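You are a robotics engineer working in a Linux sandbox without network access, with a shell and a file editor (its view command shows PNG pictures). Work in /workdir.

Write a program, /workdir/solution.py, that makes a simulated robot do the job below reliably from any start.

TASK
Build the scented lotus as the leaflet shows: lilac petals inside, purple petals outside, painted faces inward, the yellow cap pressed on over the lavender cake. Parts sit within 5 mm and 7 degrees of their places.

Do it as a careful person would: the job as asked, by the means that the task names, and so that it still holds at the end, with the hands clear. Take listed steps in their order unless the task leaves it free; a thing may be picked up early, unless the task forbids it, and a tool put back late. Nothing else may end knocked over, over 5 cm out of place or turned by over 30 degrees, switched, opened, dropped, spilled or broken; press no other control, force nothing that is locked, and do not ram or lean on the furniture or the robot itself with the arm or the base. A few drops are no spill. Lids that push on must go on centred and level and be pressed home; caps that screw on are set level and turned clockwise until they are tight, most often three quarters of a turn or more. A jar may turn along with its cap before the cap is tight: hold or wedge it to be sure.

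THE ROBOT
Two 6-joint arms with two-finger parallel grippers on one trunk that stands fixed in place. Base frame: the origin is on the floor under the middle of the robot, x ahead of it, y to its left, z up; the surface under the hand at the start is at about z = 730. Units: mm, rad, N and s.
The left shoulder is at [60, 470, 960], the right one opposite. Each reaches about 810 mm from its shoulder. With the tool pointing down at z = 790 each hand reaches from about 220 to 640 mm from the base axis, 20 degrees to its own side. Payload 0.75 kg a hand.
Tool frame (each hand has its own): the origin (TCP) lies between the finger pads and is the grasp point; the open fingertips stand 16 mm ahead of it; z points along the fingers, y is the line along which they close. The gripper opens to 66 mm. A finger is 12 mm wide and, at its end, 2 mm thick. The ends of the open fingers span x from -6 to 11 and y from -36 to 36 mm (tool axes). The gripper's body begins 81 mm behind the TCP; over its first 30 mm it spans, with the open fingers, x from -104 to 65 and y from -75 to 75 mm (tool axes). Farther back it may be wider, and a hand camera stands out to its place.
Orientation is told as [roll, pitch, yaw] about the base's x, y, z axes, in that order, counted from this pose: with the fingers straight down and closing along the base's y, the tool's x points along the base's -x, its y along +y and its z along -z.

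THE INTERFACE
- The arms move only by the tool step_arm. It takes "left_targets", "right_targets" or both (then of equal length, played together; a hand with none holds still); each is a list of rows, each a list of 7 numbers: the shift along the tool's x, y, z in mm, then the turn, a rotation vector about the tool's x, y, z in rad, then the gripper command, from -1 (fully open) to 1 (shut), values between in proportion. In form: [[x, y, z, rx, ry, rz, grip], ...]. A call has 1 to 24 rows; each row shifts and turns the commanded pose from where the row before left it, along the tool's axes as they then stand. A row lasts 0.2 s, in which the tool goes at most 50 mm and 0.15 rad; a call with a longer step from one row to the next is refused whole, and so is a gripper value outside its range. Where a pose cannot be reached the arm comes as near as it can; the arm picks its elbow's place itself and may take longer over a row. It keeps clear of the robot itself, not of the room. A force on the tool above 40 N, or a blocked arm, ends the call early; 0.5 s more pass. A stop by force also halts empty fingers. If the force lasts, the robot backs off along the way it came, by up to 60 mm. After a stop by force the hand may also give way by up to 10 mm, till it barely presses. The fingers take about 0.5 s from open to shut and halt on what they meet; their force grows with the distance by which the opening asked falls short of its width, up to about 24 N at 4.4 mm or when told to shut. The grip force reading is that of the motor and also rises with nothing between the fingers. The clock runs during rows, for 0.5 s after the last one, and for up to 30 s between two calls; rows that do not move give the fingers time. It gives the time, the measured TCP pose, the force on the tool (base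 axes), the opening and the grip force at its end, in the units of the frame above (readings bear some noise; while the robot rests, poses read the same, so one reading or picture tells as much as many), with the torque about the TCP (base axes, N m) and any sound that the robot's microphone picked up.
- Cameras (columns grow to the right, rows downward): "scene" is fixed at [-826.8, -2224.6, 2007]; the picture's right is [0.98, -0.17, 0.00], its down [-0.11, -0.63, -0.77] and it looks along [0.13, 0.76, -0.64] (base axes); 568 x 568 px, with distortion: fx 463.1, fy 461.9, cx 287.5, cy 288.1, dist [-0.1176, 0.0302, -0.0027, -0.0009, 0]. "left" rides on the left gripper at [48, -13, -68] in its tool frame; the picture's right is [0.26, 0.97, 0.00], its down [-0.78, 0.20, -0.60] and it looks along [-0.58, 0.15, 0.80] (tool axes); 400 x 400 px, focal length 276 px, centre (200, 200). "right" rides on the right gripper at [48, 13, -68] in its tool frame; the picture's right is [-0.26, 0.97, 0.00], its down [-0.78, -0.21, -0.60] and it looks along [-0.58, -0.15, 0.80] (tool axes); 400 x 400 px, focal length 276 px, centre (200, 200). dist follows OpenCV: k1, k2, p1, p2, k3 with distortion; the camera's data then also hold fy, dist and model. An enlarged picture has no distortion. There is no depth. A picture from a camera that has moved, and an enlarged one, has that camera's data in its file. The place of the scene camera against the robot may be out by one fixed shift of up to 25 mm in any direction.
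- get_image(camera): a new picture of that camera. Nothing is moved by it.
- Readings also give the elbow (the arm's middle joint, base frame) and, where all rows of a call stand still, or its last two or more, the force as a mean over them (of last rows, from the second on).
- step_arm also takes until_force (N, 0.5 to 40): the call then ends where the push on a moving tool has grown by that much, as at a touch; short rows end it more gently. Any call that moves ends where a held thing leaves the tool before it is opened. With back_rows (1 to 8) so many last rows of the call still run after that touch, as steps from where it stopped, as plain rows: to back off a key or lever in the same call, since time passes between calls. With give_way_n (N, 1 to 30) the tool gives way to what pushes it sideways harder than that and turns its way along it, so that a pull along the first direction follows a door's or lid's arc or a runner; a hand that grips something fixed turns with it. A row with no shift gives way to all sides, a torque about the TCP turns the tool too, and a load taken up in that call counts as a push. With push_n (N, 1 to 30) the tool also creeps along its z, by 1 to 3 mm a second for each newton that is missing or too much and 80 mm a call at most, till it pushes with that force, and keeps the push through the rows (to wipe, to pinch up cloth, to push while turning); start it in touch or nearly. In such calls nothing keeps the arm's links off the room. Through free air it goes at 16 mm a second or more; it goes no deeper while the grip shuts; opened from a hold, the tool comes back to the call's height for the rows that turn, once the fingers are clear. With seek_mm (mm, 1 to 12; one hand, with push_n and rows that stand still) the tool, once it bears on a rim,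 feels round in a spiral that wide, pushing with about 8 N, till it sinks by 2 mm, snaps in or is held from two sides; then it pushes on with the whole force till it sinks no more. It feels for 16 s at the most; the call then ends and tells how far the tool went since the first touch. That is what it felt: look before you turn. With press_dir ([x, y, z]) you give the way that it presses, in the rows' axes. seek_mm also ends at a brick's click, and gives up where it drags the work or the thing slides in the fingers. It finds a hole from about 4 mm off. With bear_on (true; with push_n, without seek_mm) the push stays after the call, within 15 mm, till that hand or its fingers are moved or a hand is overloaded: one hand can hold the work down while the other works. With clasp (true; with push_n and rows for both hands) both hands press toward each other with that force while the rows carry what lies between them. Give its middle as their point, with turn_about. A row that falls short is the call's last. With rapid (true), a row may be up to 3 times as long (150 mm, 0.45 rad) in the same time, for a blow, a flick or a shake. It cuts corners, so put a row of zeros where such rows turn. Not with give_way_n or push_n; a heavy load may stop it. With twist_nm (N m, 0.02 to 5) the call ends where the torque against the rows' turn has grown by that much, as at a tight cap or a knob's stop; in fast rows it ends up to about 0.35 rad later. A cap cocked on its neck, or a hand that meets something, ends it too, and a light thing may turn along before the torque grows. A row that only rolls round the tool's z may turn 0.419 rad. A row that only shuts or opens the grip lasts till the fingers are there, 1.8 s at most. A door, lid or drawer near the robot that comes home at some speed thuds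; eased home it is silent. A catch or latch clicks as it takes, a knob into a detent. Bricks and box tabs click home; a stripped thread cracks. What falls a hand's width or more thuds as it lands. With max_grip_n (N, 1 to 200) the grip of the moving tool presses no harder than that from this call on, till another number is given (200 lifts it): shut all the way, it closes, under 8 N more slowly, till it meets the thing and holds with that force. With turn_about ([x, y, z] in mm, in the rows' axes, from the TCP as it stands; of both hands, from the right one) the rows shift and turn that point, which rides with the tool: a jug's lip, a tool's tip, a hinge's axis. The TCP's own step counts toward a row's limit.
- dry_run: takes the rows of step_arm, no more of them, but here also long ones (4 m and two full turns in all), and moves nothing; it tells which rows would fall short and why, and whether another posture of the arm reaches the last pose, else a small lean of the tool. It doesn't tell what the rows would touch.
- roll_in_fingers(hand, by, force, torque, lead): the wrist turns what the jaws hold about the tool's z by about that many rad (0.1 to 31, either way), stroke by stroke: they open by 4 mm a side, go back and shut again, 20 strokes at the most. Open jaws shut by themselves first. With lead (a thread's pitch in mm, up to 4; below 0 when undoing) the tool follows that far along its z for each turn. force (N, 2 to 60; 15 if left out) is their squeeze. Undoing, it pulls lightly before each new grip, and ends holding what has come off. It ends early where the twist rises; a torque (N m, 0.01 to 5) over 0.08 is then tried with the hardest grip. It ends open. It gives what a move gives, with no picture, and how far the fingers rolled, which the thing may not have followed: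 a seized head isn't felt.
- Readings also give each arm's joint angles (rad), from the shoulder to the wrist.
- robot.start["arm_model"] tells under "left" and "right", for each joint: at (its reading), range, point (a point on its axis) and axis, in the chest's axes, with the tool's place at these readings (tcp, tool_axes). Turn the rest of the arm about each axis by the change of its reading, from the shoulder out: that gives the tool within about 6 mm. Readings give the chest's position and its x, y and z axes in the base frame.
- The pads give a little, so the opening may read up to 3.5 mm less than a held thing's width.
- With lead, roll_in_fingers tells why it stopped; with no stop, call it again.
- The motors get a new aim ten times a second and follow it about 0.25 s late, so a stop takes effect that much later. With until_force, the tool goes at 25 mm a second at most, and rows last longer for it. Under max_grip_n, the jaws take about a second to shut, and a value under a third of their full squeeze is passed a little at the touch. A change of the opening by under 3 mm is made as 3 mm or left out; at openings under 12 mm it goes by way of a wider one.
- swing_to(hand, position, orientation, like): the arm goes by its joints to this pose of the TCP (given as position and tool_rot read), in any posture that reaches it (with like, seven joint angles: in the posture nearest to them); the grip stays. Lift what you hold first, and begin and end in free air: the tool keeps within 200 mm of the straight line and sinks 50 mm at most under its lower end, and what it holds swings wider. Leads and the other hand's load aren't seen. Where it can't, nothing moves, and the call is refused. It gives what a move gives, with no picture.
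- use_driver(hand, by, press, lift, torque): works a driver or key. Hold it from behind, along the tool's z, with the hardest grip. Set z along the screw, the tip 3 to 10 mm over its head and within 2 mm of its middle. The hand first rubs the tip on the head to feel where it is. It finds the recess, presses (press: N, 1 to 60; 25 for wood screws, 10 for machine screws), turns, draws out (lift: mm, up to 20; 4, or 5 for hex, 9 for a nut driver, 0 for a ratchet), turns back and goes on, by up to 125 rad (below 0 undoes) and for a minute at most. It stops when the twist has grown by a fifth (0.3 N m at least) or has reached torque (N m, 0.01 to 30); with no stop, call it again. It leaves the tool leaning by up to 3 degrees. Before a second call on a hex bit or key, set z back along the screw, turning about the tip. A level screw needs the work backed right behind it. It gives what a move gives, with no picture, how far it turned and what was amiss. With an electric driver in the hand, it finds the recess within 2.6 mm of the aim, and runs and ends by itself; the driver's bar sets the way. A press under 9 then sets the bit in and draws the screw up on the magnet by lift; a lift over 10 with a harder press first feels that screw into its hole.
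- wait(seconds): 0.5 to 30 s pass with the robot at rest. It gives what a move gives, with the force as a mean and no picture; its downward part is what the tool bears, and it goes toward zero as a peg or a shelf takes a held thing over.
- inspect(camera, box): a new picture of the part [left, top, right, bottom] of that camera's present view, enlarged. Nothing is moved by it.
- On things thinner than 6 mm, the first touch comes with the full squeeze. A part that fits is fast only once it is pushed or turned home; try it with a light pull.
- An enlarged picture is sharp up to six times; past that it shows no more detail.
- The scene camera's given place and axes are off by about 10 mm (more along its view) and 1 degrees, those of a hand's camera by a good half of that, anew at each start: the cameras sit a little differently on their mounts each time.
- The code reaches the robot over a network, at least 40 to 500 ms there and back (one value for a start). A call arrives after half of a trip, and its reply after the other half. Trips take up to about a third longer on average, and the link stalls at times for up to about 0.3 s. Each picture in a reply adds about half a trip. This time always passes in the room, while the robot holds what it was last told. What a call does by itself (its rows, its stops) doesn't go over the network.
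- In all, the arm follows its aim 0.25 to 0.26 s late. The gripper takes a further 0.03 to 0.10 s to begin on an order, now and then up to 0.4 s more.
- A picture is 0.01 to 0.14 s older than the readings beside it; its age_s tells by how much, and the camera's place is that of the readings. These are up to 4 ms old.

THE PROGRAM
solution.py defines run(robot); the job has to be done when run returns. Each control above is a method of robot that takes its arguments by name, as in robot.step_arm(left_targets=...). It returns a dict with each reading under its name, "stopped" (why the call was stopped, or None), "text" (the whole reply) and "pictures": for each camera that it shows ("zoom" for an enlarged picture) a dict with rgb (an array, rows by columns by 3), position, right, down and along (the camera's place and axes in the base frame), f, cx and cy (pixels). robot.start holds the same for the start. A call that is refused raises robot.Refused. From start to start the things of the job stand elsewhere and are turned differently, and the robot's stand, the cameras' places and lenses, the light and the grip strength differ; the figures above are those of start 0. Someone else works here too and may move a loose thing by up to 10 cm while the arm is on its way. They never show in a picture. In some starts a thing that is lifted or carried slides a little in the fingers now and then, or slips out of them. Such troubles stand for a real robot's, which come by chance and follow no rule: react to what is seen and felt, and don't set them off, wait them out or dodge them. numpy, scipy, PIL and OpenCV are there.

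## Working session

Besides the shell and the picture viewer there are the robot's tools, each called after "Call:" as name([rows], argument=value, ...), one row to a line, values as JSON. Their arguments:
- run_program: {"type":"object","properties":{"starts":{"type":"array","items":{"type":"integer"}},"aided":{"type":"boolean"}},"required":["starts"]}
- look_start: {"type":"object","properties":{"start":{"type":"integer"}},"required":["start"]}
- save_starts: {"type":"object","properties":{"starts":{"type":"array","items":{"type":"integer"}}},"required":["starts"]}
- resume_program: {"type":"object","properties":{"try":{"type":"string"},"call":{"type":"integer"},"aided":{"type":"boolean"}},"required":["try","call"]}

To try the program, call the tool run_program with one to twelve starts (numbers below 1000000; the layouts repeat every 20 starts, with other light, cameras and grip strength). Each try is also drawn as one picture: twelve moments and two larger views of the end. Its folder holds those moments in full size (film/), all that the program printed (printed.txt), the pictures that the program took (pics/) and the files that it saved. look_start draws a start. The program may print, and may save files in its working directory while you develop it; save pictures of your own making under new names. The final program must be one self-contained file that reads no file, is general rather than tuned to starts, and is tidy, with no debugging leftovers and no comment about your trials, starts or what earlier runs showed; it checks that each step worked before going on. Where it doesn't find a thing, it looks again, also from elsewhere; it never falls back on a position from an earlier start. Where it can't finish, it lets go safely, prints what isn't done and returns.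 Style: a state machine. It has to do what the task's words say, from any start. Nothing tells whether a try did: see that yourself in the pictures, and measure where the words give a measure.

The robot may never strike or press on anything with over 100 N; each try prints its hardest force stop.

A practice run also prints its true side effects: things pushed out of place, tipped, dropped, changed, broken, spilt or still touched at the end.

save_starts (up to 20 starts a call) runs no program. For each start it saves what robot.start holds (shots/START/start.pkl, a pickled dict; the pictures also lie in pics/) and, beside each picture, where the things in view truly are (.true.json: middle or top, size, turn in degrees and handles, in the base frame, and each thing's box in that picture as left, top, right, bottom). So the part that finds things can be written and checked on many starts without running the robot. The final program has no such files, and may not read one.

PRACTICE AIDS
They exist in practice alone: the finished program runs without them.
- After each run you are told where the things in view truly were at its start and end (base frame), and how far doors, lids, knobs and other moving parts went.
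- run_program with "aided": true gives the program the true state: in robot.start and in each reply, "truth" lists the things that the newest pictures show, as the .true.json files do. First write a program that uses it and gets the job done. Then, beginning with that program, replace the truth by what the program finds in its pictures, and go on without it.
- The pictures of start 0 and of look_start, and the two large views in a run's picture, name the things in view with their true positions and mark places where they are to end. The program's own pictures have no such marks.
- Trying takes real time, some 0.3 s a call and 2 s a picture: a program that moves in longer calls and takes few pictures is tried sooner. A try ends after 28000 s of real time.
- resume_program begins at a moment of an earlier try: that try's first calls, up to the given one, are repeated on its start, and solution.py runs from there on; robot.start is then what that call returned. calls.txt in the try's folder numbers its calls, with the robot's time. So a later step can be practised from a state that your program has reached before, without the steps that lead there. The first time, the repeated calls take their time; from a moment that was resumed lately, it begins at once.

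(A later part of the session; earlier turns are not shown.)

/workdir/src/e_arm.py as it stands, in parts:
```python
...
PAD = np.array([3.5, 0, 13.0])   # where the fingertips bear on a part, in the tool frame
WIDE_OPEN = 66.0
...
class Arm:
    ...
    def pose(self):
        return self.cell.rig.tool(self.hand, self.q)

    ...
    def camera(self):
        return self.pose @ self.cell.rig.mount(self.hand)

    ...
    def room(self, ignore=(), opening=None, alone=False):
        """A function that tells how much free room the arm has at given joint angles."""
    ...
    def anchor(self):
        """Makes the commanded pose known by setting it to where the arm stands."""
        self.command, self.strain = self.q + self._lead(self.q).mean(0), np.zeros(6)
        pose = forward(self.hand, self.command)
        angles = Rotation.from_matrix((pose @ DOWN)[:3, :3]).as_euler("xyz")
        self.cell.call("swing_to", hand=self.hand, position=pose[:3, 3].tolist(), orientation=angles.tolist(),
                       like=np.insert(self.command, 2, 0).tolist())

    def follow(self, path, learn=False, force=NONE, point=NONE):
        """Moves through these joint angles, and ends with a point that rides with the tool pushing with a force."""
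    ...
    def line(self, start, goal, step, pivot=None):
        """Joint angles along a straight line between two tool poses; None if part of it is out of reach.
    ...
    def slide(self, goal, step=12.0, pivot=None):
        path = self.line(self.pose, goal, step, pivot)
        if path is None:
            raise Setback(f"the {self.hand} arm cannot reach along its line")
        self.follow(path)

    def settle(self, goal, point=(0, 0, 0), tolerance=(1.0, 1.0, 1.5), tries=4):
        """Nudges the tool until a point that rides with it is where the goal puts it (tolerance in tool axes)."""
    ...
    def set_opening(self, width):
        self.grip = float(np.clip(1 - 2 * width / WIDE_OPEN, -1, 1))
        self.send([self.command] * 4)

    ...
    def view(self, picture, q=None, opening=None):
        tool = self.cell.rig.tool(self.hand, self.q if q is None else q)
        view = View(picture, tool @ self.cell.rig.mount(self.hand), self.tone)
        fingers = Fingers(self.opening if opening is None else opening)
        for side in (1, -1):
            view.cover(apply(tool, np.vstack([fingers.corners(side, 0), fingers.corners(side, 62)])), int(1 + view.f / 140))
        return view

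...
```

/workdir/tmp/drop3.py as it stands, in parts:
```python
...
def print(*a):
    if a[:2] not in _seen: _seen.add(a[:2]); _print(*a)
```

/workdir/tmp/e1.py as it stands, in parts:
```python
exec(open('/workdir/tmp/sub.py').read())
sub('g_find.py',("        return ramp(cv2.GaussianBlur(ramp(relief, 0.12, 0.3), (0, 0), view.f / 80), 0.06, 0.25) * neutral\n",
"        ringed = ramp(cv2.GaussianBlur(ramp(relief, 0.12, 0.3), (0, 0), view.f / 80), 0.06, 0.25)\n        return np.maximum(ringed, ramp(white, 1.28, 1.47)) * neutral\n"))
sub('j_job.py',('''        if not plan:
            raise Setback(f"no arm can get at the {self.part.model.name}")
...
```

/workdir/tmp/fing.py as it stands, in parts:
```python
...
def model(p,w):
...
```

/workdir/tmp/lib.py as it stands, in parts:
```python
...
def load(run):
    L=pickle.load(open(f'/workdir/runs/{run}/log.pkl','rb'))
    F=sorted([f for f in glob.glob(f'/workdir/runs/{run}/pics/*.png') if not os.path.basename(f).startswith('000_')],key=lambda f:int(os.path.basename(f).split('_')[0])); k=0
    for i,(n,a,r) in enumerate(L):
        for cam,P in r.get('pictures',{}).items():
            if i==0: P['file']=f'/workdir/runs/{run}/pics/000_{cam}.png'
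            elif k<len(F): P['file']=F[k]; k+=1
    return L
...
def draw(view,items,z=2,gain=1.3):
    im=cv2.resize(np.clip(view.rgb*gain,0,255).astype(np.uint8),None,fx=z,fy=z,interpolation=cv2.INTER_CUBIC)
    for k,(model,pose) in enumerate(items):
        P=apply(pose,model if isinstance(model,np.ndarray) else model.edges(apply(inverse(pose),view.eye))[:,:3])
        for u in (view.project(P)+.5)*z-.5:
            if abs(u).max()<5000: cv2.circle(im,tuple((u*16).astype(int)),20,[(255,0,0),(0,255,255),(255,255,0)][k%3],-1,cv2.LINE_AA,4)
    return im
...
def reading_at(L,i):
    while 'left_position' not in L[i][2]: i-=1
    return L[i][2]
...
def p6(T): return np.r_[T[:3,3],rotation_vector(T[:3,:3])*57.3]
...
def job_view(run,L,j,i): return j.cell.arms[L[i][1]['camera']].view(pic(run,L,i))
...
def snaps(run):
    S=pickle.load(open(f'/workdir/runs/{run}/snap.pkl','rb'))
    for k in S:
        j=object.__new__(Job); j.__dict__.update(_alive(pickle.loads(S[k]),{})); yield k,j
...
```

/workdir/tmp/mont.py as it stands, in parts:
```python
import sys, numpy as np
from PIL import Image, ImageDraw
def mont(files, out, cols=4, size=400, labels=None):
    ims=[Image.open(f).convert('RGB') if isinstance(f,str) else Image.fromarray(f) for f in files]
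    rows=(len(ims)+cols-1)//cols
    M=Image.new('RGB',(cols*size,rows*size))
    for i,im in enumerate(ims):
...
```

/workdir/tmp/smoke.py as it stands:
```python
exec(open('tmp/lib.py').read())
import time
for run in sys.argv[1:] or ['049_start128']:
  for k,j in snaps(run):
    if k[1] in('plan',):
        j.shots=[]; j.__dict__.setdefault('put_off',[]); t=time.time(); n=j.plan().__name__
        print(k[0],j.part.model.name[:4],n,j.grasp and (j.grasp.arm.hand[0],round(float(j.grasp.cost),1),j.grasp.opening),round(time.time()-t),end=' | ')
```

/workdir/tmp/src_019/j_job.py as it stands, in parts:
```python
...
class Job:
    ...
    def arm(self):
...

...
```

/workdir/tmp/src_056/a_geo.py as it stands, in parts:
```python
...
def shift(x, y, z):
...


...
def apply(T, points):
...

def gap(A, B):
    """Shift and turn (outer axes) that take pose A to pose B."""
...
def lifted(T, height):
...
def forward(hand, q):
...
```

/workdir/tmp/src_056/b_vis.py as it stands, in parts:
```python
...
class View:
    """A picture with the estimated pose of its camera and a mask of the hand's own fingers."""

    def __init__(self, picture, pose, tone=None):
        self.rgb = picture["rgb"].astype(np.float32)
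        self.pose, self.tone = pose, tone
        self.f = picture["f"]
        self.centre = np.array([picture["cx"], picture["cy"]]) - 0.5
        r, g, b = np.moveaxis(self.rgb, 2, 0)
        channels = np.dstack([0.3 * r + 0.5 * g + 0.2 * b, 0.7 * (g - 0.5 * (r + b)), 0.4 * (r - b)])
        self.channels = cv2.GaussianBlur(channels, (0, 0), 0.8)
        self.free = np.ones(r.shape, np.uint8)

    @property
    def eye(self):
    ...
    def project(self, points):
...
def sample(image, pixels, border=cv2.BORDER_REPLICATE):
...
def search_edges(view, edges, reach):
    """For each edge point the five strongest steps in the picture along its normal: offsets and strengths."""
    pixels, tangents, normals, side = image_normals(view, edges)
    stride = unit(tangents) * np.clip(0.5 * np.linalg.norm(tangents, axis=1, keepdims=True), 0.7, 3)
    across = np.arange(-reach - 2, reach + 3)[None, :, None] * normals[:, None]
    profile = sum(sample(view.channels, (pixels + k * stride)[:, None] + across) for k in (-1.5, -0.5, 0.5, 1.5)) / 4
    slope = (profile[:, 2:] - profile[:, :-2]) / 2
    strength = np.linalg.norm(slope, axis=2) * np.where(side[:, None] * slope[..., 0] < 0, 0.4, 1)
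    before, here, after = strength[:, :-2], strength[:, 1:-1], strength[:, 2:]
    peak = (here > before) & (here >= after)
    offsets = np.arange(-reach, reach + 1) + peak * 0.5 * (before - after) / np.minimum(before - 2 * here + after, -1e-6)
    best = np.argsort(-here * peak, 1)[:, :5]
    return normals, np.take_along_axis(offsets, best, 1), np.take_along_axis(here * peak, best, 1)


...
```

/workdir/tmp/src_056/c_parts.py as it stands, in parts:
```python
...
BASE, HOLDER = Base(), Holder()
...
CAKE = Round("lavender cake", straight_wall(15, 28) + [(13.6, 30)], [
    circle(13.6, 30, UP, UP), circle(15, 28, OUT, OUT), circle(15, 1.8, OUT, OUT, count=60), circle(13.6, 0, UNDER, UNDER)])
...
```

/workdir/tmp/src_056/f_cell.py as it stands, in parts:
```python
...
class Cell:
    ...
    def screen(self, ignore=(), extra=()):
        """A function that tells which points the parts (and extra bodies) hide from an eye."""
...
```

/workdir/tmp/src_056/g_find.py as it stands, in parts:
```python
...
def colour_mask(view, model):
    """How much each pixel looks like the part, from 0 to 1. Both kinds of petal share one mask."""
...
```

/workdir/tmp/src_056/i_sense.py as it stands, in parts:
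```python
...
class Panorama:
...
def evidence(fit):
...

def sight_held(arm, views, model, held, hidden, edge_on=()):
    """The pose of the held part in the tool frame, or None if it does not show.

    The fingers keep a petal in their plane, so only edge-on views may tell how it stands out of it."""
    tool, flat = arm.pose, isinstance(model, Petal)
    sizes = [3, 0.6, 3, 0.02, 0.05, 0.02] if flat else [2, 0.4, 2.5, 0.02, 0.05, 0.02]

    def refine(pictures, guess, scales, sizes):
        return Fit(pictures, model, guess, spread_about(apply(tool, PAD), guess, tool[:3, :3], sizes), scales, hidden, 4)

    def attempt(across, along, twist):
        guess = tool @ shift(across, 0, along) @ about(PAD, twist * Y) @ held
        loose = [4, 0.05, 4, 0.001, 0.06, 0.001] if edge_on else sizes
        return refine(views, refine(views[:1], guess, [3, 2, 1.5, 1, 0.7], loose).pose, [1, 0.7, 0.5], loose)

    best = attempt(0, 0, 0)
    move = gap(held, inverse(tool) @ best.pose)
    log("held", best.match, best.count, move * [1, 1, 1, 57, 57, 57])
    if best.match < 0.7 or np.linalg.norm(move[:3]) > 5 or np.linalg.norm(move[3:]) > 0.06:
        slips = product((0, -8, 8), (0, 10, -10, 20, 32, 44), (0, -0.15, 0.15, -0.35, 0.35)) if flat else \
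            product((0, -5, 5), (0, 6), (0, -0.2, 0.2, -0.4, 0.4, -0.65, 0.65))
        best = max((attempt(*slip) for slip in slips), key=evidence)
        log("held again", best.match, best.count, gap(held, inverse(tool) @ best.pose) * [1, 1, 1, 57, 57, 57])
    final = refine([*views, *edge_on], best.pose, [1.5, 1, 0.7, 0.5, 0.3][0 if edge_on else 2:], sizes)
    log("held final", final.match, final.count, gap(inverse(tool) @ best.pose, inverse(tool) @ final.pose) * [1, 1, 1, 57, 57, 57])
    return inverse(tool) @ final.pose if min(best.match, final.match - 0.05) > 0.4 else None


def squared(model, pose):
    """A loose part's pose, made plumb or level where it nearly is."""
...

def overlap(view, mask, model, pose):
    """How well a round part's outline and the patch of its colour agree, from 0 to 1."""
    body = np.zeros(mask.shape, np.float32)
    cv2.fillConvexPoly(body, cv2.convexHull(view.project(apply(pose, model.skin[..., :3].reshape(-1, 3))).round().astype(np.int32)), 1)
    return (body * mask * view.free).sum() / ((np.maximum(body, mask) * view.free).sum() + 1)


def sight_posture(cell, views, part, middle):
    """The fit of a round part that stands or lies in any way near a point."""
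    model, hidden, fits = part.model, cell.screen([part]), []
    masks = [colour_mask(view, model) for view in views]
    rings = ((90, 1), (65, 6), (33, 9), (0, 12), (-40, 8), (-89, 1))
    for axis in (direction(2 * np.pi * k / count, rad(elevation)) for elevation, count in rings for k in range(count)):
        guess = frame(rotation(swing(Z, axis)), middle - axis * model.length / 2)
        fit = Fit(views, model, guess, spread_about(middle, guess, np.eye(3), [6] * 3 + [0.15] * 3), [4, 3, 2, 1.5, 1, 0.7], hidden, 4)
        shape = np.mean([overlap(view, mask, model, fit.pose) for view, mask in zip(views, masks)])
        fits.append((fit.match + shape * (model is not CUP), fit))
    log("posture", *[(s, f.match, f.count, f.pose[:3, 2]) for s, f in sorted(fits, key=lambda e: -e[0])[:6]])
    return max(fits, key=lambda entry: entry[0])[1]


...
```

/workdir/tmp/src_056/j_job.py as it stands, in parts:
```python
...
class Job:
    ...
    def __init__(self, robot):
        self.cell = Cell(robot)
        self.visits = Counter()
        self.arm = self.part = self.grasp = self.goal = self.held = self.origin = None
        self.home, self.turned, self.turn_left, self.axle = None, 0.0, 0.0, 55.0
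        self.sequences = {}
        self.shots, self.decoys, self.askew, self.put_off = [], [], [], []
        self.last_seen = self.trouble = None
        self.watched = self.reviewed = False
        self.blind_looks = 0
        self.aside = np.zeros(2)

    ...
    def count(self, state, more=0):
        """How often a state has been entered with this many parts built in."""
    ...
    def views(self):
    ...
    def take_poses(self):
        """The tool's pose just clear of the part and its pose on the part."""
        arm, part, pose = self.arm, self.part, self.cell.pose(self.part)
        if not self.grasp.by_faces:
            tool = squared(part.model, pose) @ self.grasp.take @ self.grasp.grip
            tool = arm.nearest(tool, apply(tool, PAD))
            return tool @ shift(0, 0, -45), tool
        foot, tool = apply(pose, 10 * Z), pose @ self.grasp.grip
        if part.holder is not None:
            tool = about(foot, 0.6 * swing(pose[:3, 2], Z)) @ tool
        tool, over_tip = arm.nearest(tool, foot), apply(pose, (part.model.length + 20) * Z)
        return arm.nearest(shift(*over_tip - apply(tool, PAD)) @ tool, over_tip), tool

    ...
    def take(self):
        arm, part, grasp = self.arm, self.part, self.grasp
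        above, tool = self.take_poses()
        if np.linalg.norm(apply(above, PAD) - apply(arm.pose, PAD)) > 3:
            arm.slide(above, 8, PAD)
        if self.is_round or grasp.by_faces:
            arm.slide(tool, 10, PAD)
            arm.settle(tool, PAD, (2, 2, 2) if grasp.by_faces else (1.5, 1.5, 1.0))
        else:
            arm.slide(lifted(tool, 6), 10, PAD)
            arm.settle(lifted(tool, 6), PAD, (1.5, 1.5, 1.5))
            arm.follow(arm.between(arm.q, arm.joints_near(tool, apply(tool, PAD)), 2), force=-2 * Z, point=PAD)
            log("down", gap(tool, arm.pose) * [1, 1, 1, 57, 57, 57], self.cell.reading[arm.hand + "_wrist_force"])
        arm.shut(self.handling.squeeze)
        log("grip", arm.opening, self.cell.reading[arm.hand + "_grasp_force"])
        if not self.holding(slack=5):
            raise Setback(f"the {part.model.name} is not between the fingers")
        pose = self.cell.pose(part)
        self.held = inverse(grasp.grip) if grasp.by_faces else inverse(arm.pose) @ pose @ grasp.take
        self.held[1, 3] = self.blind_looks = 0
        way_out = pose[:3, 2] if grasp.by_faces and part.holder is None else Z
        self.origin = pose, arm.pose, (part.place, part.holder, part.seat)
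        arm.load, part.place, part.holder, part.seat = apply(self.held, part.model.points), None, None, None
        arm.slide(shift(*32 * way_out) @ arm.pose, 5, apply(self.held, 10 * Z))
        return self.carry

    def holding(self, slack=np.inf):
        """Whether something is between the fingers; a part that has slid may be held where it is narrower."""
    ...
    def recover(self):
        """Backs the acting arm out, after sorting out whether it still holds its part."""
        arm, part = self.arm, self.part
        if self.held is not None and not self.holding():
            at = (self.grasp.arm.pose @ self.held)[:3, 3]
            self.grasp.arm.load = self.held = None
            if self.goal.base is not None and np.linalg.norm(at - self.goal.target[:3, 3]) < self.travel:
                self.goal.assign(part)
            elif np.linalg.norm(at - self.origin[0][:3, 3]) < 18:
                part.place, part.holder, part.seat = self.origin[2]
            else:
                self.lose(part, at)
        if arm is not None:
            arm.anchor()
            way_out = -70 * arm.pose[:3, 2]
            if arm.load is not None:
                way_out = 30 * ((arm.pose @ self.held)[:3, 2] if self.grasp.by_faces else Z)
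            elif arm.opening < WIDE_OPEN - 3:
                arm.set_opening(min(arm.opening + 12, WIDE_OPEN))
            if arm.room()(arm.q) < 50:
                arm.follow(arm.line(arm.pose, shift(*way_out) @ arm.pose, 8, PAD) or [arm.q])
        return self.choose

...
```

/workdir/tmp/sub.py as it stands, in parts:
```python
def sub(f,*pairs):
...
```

View /workdir/tmp/m.png

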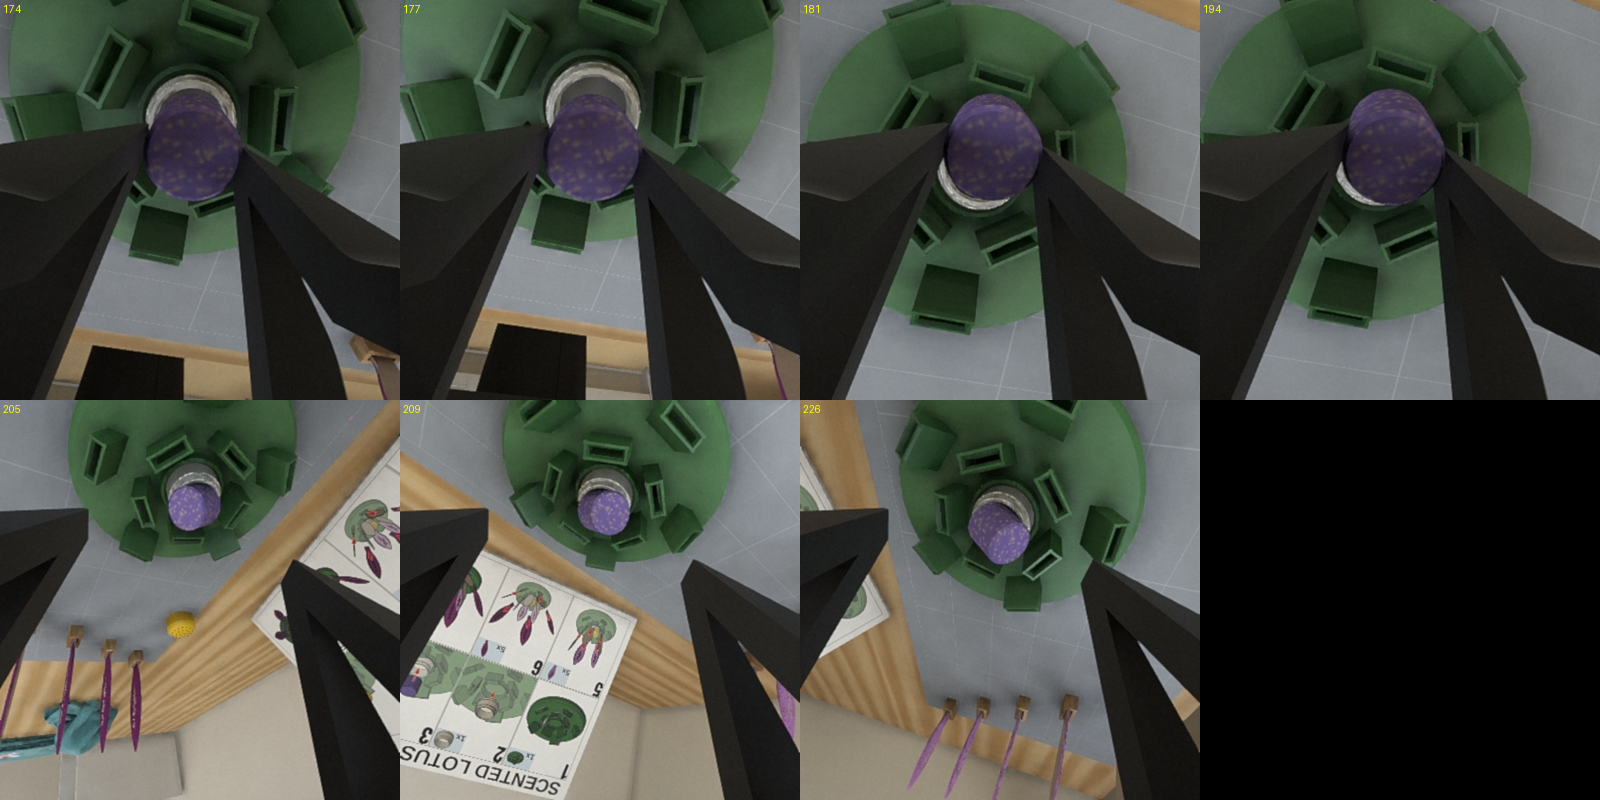

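```bash
cd /workdir && python3 - <<'E'
import glob,re
for part in ('cake','cup','cap'):
  print('=====',part)
  for f in sorted(glob.glob('runs/05[456]_start*/trace.txt')+glob.glob('runs/043_start*/trace.txt')+glob.glob('runs/036_start*/trace.txt')):
    cur='';out=[]
    for l in open(f):
        if ' == ' in l: cur=l
        m=re.match(r'(\d+) (held again|held final|held) (\S+) (\d+) \[(.*)\]',l)
        if m and part+' t=' in cur and m[2]!='held final':
            v=list(map(float,m[5].split())); out.append(f"{'A' if m[2]!='held' else m[1]+':'}({m[3]},{m[4]},x{v[0]:.0f},z{v[2]:.0f},{v[4]:.0f}°)")
    s=' '.join(out)
    if 'A' in s: print(f[5:17],s[:230])
E
```

```text
===== cake
054_start214 155:(0.78,228,x1,z3,4°) A(0.78,228,x1,z3,4°)
054_start221 353:(0.64,210,x-0,z1,0°) A(0.64,212,x-0,z1,-0°)
055_start235 104:(0.69,219,x1,z1,-0°) A(0.69,219,x1,z1,-0°)
055_start237 106:(0.67,219,x-0,z-0,0°) A(0.67,219,x-0,z-0,0°)
056_start241 109:(0.67,217,x-0,z2,0°) A(0.67,217,x-0,z2,0°)
056_start243 175:(0.76,228,x3,z-1,4°) A(0.76,228,x3,z-1,4°) 178:(0.73,221,x5,z-2,7°) A(0.76,210,x-12,z-5,-31°) 182:(0.78,141,x1,z-1,1°) 188:(0.75,135,x1,z-2,2°) 195:(0.75,139,x1,z-0,2°) 242:(0.72,231,x-0,z2,0°)
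===== cup
043_start202 78:(0.79,600,x0,z-1,0°) 84:(0.76,526,x-1,z-3,-5°) A(0.78,540,x1,z-1,7°) 88:(0.79,581,x-2,z-1,-7°) A(0.79,584,x-2,z-1,-6°) 91:(0.79,582,x0,z0,1°) 97:(0.78,538,x-0,z-0,-0°)
043_start204 71:(0.77,541,x2,z2,4°) A(0.78,541,x2,z2,4°) 74:(0.79,539,x-0,z-0,-0°) 80:(0.78,451,x-0,z-2,-0°)
054_start221 77:(0.81,556,x-0,z-0,-1°) 83:(0.78,518,x-0,z-3,-2°) 87:(0.78,571,x2,z-1,6°) A(0.79,588,x2,z1,10°) 319:(0.75,559,x-0,z-0,0°) 325:(0.76,481,x-1,z-1,-0°)
055_start231 70:(0.82,608,x1,z2,4°) A(0.82,614,x1,z2,4°) 73:(0.82,607,x-0,z0,0°) 79:(0.82,548,x-0,z-0,-0°)
===== cap
```

```bash
cd /workdir && cat > tmp/t1.py <<'E'
exec(open('/workdir/tmp/lib.py').read())
run='056_start243'; L=load(run); S=list(snaps(run)); ims=[];ims2=[]
for i in (175,178,182,195):
    j=next(j for k,j in S if k[0]>=i); j.cell.reading=reading_at(L,i); arm=j.cell.arms['left']
    v=job_view(run,L,j,i); print(i,p6(j.held),j.held[:3,2])
    ims.append(cv2.resize(draw(v,[(CAKE,arm.pose@j.held)],gain=2),(480,480))); ims2.append(cv2.resize(draw(v,[],gain=2),(480,480)))
cv2.imwrite('tmp/m.png',np.vstack([np.hstack(ims),np.hstack(ims2)])[...,::-1])
E
python3 tmp/t1.py
```

```text
175 [  1.84  -0.53  35.09   0.13 173.47   0.4 ] [ 0.11  0.   -0.99]
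178 [ -9.68  -0.1   31.37   0.22 145.15  -1.03] [ 0.57 -0.01 -0.82]
182 [ -8.93  -0.16  29.99   0.27 146.32  -1.31] [ 0.55 -0.02 -0.83]
195 [ -5.86  -1.    27.05  -0.02 149.98  -1.33] [ 0.5  -0.02 -0.87]
```

View /workdir/tmp/m.png

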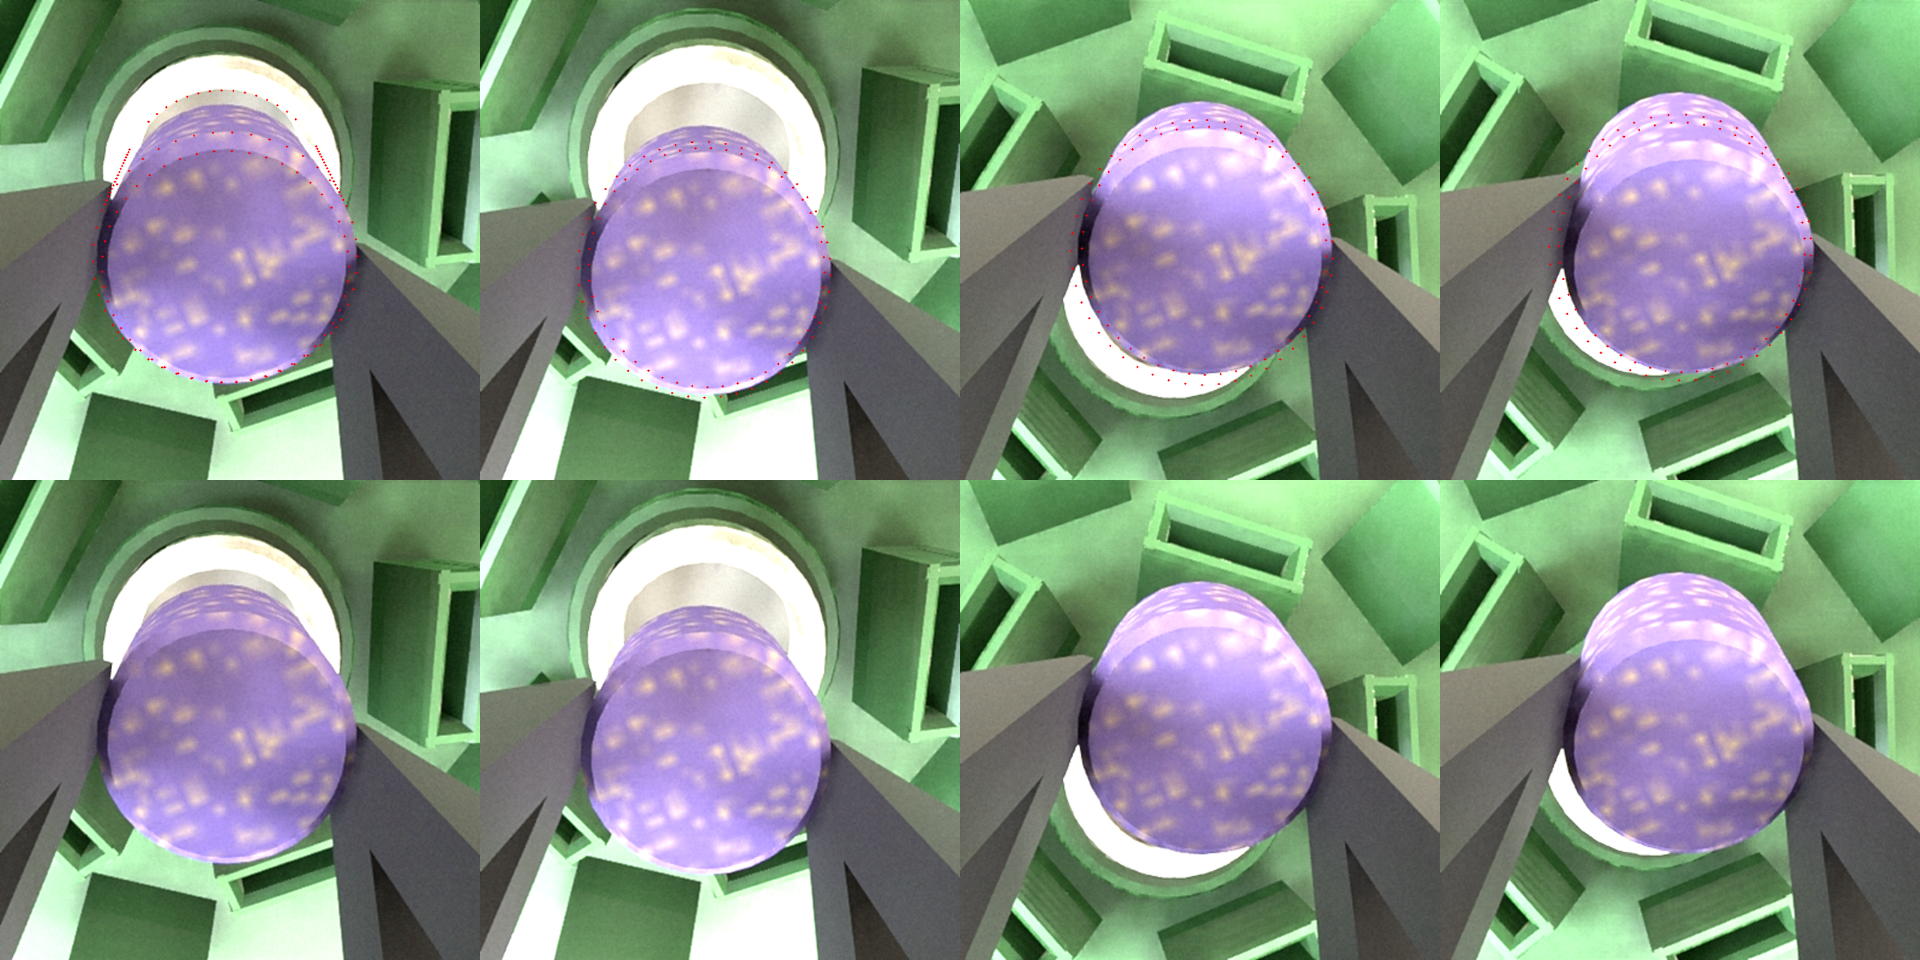

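```bash
cd /workdir && python3 - <<'E'
exec(open('tmp/sub.py').read())
sub('b_vis.py',
('''        self.free = np.ones(r.shape, np.uint8)
''','''        self.free = np.ones(r.shape, np.uint8)
        self.focus = np.ones(r.shape, np.float32)
'''),
('''"""A picture with the estimated pose of its camera and a mask of the hand's own fingers."""''',
 '''"""A picture with the estimated pose of its camera.

    'free' masks out the hand's own fingers; 'focus' tells where edges count."""'''),
('''    strength = np.linalg.norm(slope, axis=2) * np.where(side[:, None] * slope[..., 0] < 0, 0.4, 1)
''','''    strength = np.linalg.norm(slope, axis=2) * np.where(side[:, None] * slope[..., 0] < 0, 0.4, 1)
    strength = strength * sample(view.focus, pixels[:, None] + across[:, 1:-1])
'''))
sub('i_sense.py',
('''def sight_held(arm, views, model, held, hidden, edge_on=()):
''','''def overlap(view, mask, model, pose):
    """How well a round part's outline and the patch of its colour agree, from 0 to 1."""
    body = np.zeros(mask.shape, np.float32)
    cv2.fillConvexPoly(body, cv2.convexHull(view.project(apply(pose, model.skin[..., :3].reshape(-1, 3))).round().astype(np.int32)), 1)
    return (body * mask * view.free).sum() / ((np.maximum(body, mask) * view.free).sum() + 1)


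def focus_on(view, model):
    """Lets only the edges on and next to the patch of the part's colour count; tells that patch."""
    patch = cv2.morphologyEx(colour_mask(view, model), cv2.MORPH_CLOSE, np.ones((int(view.f / 40) | 1,) * 2))
    view.focus = 0.1 + 0.9 * cv2.GaussianBlur(cv2.dilate(patch, np.ones((9, 9))), (0, 0), 1.5)
    return patch


def sight_held(arm, views, model, held, hidden, edge_on=()):
'''),
('''def overlap(view, mask, model, pose):
    """How well a round part's outline and the patch of its colour agree, from 0 to 1."""
    body = np.zeros(mask.shape, np.float32)
    cv2.fillConvexPoly(body, cv2.convexHull(view.project(apply(pose, model.skin[..., :3].reshape(-1, 3))).round().astype(np.int32)), 1)
    return (body * mask * view.free).sum() / ((np.maximum(body, mask) * view.free).sum() + 1)


def sight_posture''','def sight_posture'),
('''    best = attempt(0, 0, 0)
''','''    def merit(fit):
        return evidence(fit) + sum(6 * overlap(view, patch, model, fit.pose) for view, patch in zip(views, patches))

    patches = [focus_on(view, model) for view in views if model is CAKE]
    best = attempt(0, 0, 0)
'''),
('for slip in slips), key=evidence)','for slip in slips), key=merit)'))
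E
cat > tmp/t3.py <<'E'
exec(open('/workdir/tmp/lib.py').read())
np.set_printoptions(precision=1)
ims=[]
for run in sorted(glob.glob('runs/05[456]_start*')+glob.glob('runs/043_start*'))[int(sys.argv[1])::2]:
    run=os.path.basename(run); L=load(run); S=list(snaps(run)); held=None; out=[]
    for n,(k,j) in enumerate(S):
        if k[1]=='take': held=None
        if k[1]=='align' and j.part.model is CAKE and L[k[0]+2][0]=='inspect':
            i=k[0]+2; j.cell.reading=reading_at(L,i); arm=j.arm; views=[job_view(run,L,j,i-1),job_view(run,L,j,i)]
            if held is None: held=j.held
            bodies=[(BASE,j.cell.base)] if j.goal.base is not None else []
            new=sight_held(arm,views,CAKE,held,j.cell.screen(extra=bodies))
            old=S[n+1][1].held
            if new is None: out.append('None'); continue
            out.append(f"{i}: new {(gap(held,new)*[1,1,1,57,57,57])[[0,2,4]]} vs old {(gap(old,new)*[1,1,1,57,57,57])[[0,1,2,4]] if old is not None else None}")
            if run.endswith('243') or len(ims)<4: ims.append(np.vstack([cv2.resize(draw(views[1],[(CAKE,arm.pose@new)],gain=1.6),(300,300)),cv2.resize(np.dstack([views[1].focus*255]*3).astype(np.uint8),(300,300))]))
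            held=new
    print(run[-3:],*out)
cv2.imwrite(f'tmp/m{sys.argv[1]}.png',np.hstack(ims[-7:])[...,::-1])
E
(python3 tmp/t3.py 0 > tmp/o0.txt 2>&1 & python3 tmp/t3.py 1 > tmp/o1.txt 2>&1; wait); cat tmp/o0.txt tmp/o1.txt | cut -c1-330; python3 -c "
import cv2,numpy as np
a,b=cv2.imread('/workdir/tmp/m0.png'),cv2.imread('/workdir/tmp/m1.png'); cv2.imwrite('/workdir/tmp/m.png',a if a.shape[1]>b.shape[1] else b)"
```

```text
202 125: new [1.8 1.9 0.3] vs old [-0.  0.  0.  0.]
204 106: new [-1.4  0.3 -0.4] vs old [-0.  -0.   0.1 -0. ]
206 106: new [ 0.8  1.9 -0.1] vs old [-0.   0.   0.1  0. ]
208 109: new [ 0.3 -1.2  0.1] vs old [-0.  0.  0. -0.]
210 128: new [-0.7  0.2 -0.1] vs old [-0. -0.  0. -0.]
212 103: new [0.4 0.7 0.1] vs old [-0. -0.  0. -0.]
214 155: new [1.2 3.  3.9] vs old [-0.  0.  0.  0.]
216 99: new [-0.2  0.  -0.1] vs old [-0.  0.  0. -0.]
218 109: new [0.6 1.  0.1] vs old [-0.1  0.   0.1 -0.1]
220 126: new [-0.   1.9  0.4] vs old [0. 0. 0. 0.]
222 106: new [-0.7  0.5 -0.4] vs old [-0.  0.  0. -0.]
224 103: new [-0.7  0.1 -0.3] vs old [-0.   0.   0.1  0. ]
226 104: new [-0.2  0.8 -0.1] vs old [-0.   0.   0.1  0. ]
228 113: new [0.3 0.3 0.3] vs old [-0. -0.  0. -0.]
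230 104: new [0.3 0.6 0.2] vs old [-0.   0.   0.1  0. ]
232 147: new [-0.8  0.3  0. ] vs old [-0.   0.   0.1 -0. ]
234 162: new [-0.5  1.6 -0.6] vs old [-0.   0.   0.1  0. ]
236 105: new [-0.   1.4  0.2] vs old [-0.  0.  0.  0.] 108: new [-0.1  0.1 -0.1] vs old [-0.  0.  0. -0.]
238 134: new [ 0.   0.3 -0.1] vs old [-0. -0.  0.  0.]
240 100: new [-0.8  0.4  0.2] vs old [-0.   0.   0.1  0. ]
242 104: new [-0.5  1.   0.1] vs old [-0. -0.  0. -0.]
244 151: new [-0.9 -0.   0. ] vs old [-0.   0.   0.1  0. ]
250 104: new [-0.3  0.6  0.1] vs old [-0.  -0.   0.1  0. ]
253 105: new [-1.7  1.2  0. ] vs old [-0.  0.  0. -0.]
203 130: new [-0.   1.  -0.1] vs old [-0. -0.  0. -0.]
205 105: new [ 0.7 -0.4  0.1] vs old [-0.   0.   0.1 -0. ]
207 111: new [ 1.4 -0.   0.3] vs old [-0.4  0.7  0.4 -0.4]
209 102: new [ 0.4  1.  -0.1] vs old [-0.  0.  0.  0.] 127: new [-3.2  1.  -0.8] vs old [-0.1  0.4  0.7  0.7]
211 109: new [ 0.9 -0.2  1.2] vs old [-0.1 -0.1  0.1 -0.1]
213 105: new [-0.4 -0.5  0.1] vs old [-0.  0.  0. -0.]
215 103: new [ 0.1  0.9 -0.2] vs old [-0.  -0.   0.1 -0. ]
217 138: new [-1.   2.3 -0.2] vs old [-0.  -0.   0.1 -0. ]
219 99: new [0.3 1.5 0.3] vs old [-0.  0.  0.  0.]
221 353: new [-0.3  1.7  0.4] vs old [-0.   0.   0.2  0.1]
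223 104: new [ 0.7 -1.4 -0. ] vs old [-0.1  0.   0.1 -0.1]
225 105: new [1.5 0.  0.3] vs old [-0. -0.  0.  0.]
227 105: new [-0.4  1.1 -0. ] vs old [0.  0.1 0.1 0.1]
229 101: new [ 0.4  1.5 -0.2] vs old [-0.  0.  0.  0.] 129: new [-0.4  1.1 -0.5] vs old [-0.   0.   0.1  0. ]
231 107: new [-0.6  3.2  0.3] vs old [-0.1 -0.   0.  -0.1]
233 104: new [-0.9  0.3  0.1] vs old [-0. -0.  0. -0.]
235 104: new [ 1.1  0.7 -0.2] vs old [-0.  -0.   0.1  0. ]
237 106: new [-0.2 -0.3  0. ] vs old [-0.1 -0.   0.1 -0. ]
239 100: new [-0.4  0.4  0. ] vs old [-0.  0.  0.  0.]
241 109: new [-0.   1.9  0.2] vs old [-0.   0.   0.1  0. ]
243 175: new [ 0.5 -0.1  0.3] vs old [-2.5  0.2  1.2 -3.9] 178: new [ 0.1 -0.2  0.1] vs old [ 9.1 -0.   4.7 24.4] 182: new [ 0.1 -0.1  0.1] vs old [ 8.5 -0.1  6.  23.3] 188: new [ 1.2 -1.9  2. ] vs old [ 8.2 -0.2  6.6 24.2] 195: new [ 1.4 -1.   2.9] vs old [ 8.  -0.4  6.  24.6] 242: new [-0.2  2.   0.3] vs old [-0.  0.  0.  0.]
245 137: new [2.2 0.2 0.8] vs old [-0.  -0.   0.1  0. ]
252 107: new [-0.5  0.4 -0.3] vs old [-0. -0.  0. -0.]
257 None 172: new [0.4 0.1 0.8] vs old [0.1 0.  0.1 0.2]
```

View /workdir/tmp/m.png

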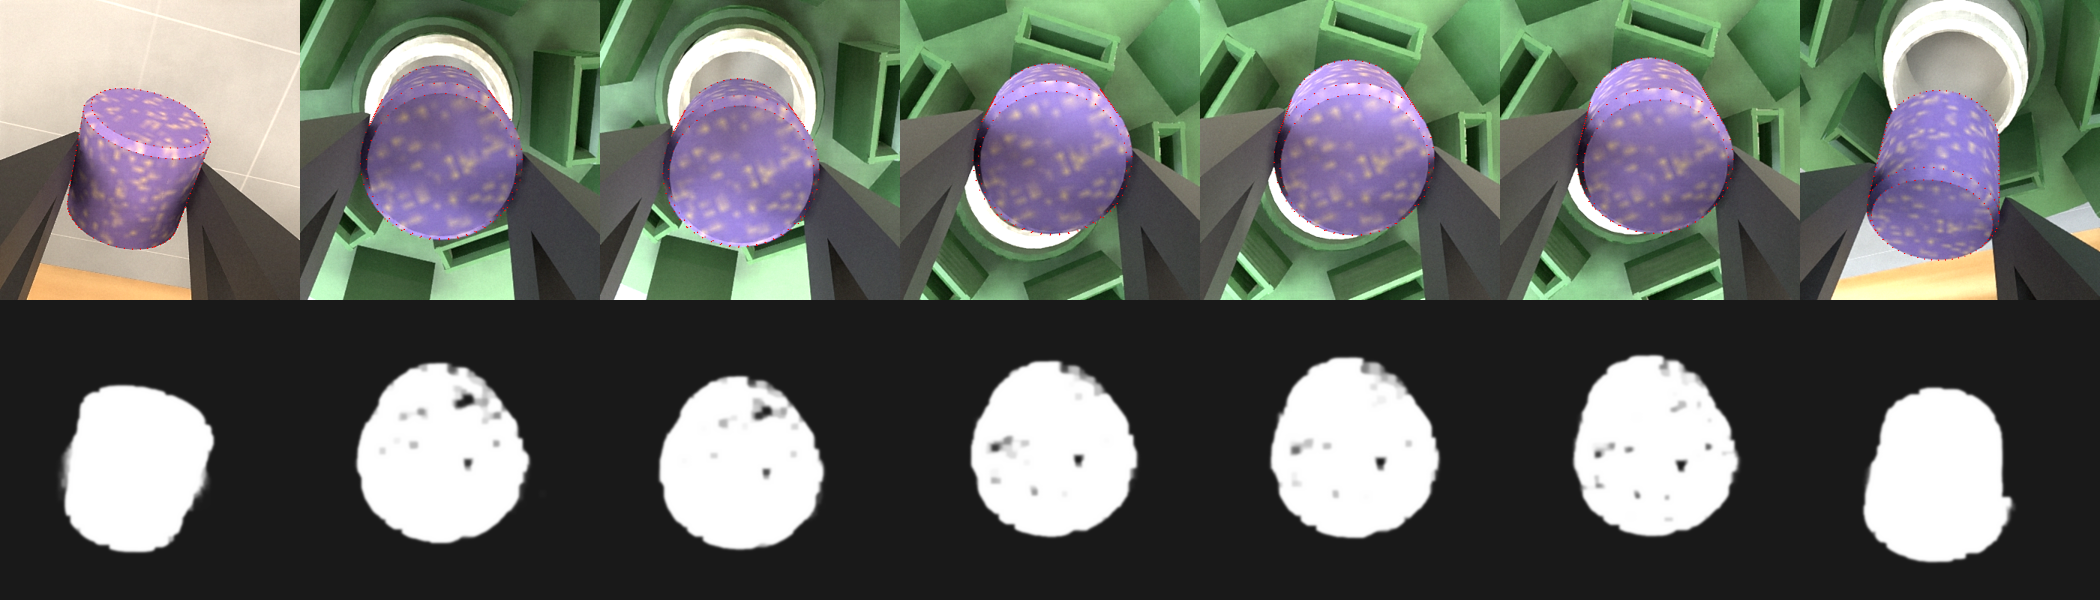

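```bash
cd /workdir && cat > tmp/t1.py <<'E'
exec(open('/workdir/tmp/lib.py').read())
np.set_printoptions(precision=1)
R={}
for run in sorted(glob.glob('runs/05[456]_start*')):
    M=pickle.load(open(f'{run}/moves.pkl','rb'))
    for m in M:
        want=(m['path'][-1]-m['q0'])*1000
        if m['state'] not in('enter','take') or np.abs(m['s1']).max()>0: continue
        small=np.abs(want).max()<20 and len(m['path'])<=4
        was=(m['c0']-m['q0'])[1]*1000
        err=(m['q1']-m['path'][-1])*1000
        p=forward(m['hand'],m['q1']); g=forward(m['hand'],m['path'][-1]); e=apply(p,30*Z)-apply(g,30*Z)
        kind=('nudge ' if small else 'slide ')+('lift' if want[1]<-0.5 else 'down' if want[1]>0.5 else 'hold')+(' afterlift' if was<-30 else '')
        if not small and want[1]<0: continue
        if m['state']=='enter' and not small and np.abs(want).max()>0 and (g[2,3]<0): continue
        R.setdefault((m['state'],kind),[]).append(np.r_[err[1],np.hypot(*e[:2]),e[2]])
for k in sorted(R):
    v=np.array(R[k]); print(k,len(v),'shoulder err',np.percentile(v[:,0],[5,50,95]),'lateral',np.percentile(v[:,1],[50,90]),'z',np.percentile(v[:,2],[5,50,95]))
E
python3 tmp/t1.py
```

```text
('enter', 'nudge down') 106 shoulder err [-4.   0.1  4. ] lateral [1.1 2.1] z [-2.5 -0.2  1.8]
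('enter', 'nudge down afterlift') 34 shoulder err [-4.   0.5  4.8] lateral [1.1 1.9] z [-2.6 -0.6  2. ]
('enter', 'nudge hold') 117 shoulder err [0. 2. 5.] lateral [1.2 1.9] z [-2.9 -0.6  0.8]
('enter', 'nudge hold afterlift') 21 shoulder err [-4. -2.  0.] lateral [1.3 2. ] z [-0.8  1.   2.1]
('enter', 'nudge lift') 160 shoulder err [-4.5  0.   4.3] lateral [1.2 2.5] z [-2.2  0.3  2.4]
('enter', 'nudge lift afterlift') 37 shoulder err [-3.7  0.4  4.4] lateral [1.2 2.4] z [-1.9  0.   3. ]
('enter', 'slide down') 771 shoulder err [-5.6  0.6  5.6] lateral [0.9 2. ] z [-2.4 -0.1  3.2]
('enter', 'slide down afterlift') 222 shoulder err [-5.6  0.4  6. ] lateral [0.9 1.9] z [-2.3 -0.3  3.7]
('enter', 'slide hold') 1 shoulder err [-0.4 -0.4 -0.4] lateral [1.7 1.7] z [0.1 0.1 0.1]
('take', 'nudge down') 71 shoulder err [-5.6 -1.4  2.6] lateral [1.3 2.4] z [-1.5  0.6  2.3]
('take', 'nudge down afterlift') 32 shoulder err [-2.1  0.8  5.4] lateral [1.3 3. ] z [-2.4 -0.2  1. ]
('take', 'nudge hold') 41 shoulder err [0. 1. 4.] lateral [1.5 2.2] z [-1.8 -0.2  1.1]
('take', 'nudge hold afterlift') 9 shoulder err [-4. -2.  0.] lateral [1.3 2.3] z [0.5 1.  1.7]
('take', 'nudge lift') 63 shoulder err [-7.8 -1.4  5. ] lateral [1.6 2.9] z [-1.1  1.2  3.8]
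('take', 'nudge lift afterlift') 12 shoulder err [-4.8 -1.1  5.9] lateral [1.1 2.2] z [-0.8  0.4  2.8]
('take', 'slide down') 279 shoulder err [-4.5  0.1  4.5] lateral [1.2 2.2] z [-1.6  0.2  1.7]
('take', 'slide down afterlift') 317 shoulder err [-3.9 -0.   5.2] lateral [1.2 2.1] z [-1.4  0.2  1.7]
('take', 'slide hold') 2 shoulder err [-0.3  0.3  0.9] lateral [1.3 1.5] z [-1.4 -0.7  0. ]
```

```bash
cd /workdir && python3 - <<'E'
exec(open('tmp/sub.py').read())
sub('j_job.py',
('''        if self.is_round or grasp.by_faces:
            arm.slide(tool, 10, PAD)
            arm.settle(tool, PAD, (2, 2, 2) if grasp.by_faces else (1.5, 1.5, 1.0))
''','''        if self.is_round or grasp.by_faces:
            arm.slide(tool, 10, PAD)
            arm.settle(tool, PAD, (2, 2, 2))
'''),
('''            tool = squared(part.model, pose) @ self.grasp.take @ self.grasp.grip
''','''            tool = lifted(squared(part.model, pose) @ self.grasp.take @ self.grasp.grip, -1.0 * self.is_round)
'''),
('''        arm, part = self.arm, self.part
        if self.held is not None and not self.holding():
''','''        arm, part = self.arm, self.part
        arm.anchor()
        if self.held is not None and not self.holding():
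'''),
('''        if arm is not None:
            arm.anchor()
            way_out = -70 * arm.pose[:3, 2]
            if arm.load is not None:
                way_out = 30 * ((arm.pose @ self.held)[:3, 2] if self.grasp.by_faces else Z)
            elif arm.opening < WIDE_OPEN - 3:
                arm.set_opening(min(arm.opening + 12, WIDE_OPEN))
            if arm.room()(arm.q) < 50:
                arm.follow(arm.line(arm.pose, shift(*way_out) @ arm.pose, 8, PAD) or [arm.q])
''','''        way_out = -70 * arm.pose[:3, 2]
        if arm.load is not None:
            way_out = 30 * ((arm.pose @ self.held)[:3, 2] if self.grasp.by_faces else Z)
        elif arm.opening < WIDE_OPEN - 3:
            arm.set_opening(min(arm.opening + 12, WIDE_OPEN))
        if arm.room()(arm.q) < 50:
            arm.follow(arm.line(arm.pose, shift(*way_out) @ arm.pose, 8, PAD) or [arm.q])
'''),
('''        self.arm = self.part = self.grasp = self.goal = self.held = self.origin = None
''','''        self.arm = self.cell.arms["left"]
        self.part = self.grasp = self.goal = self.held = self.origin = None
'''))
E
python3 tmp/final.py; ./build.sh; python3 tmp/smoke.py 056_start243; rm -rf tmp/src_057; cp -r src tmp/src_057
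```

```text
unused arg edges eye
undefined set()
2527 lines; over 140: 0 over 120: 64
2623 solution.py
80 scen approach ('l', 1.4, 61.0) 7 | 162 lave approach ('l', 0.5, 49.0) 5 | 227 lave approach ('l', 1.0, 39.0) 3 | 263 yell approach ('r', 1.4, 66.0) 3 | 292 lila approach ('l', 0.4, 34.0) 0 | 343 lila approach ('l', 0.6, 34.0) 0 | 393 lila approach ('l', 0.7, 34.0) 0 | 443 lila approach ('l', 1.6, 34.0) 0 | 493 lila approach ('l', 0.4, 34.0) 0 | 528 purp approach ('r', 2.3, 34.0) 0 | 584 purp approach ('r', 3.7, 34.0) 0 | 634 purp approach ('r', 2.9, 34.0) 0 | 688 purp approach ('r', 1.9, 34.0) 0 | 738 purp approach ('r', 0.5, 34.0) 0 | 
```

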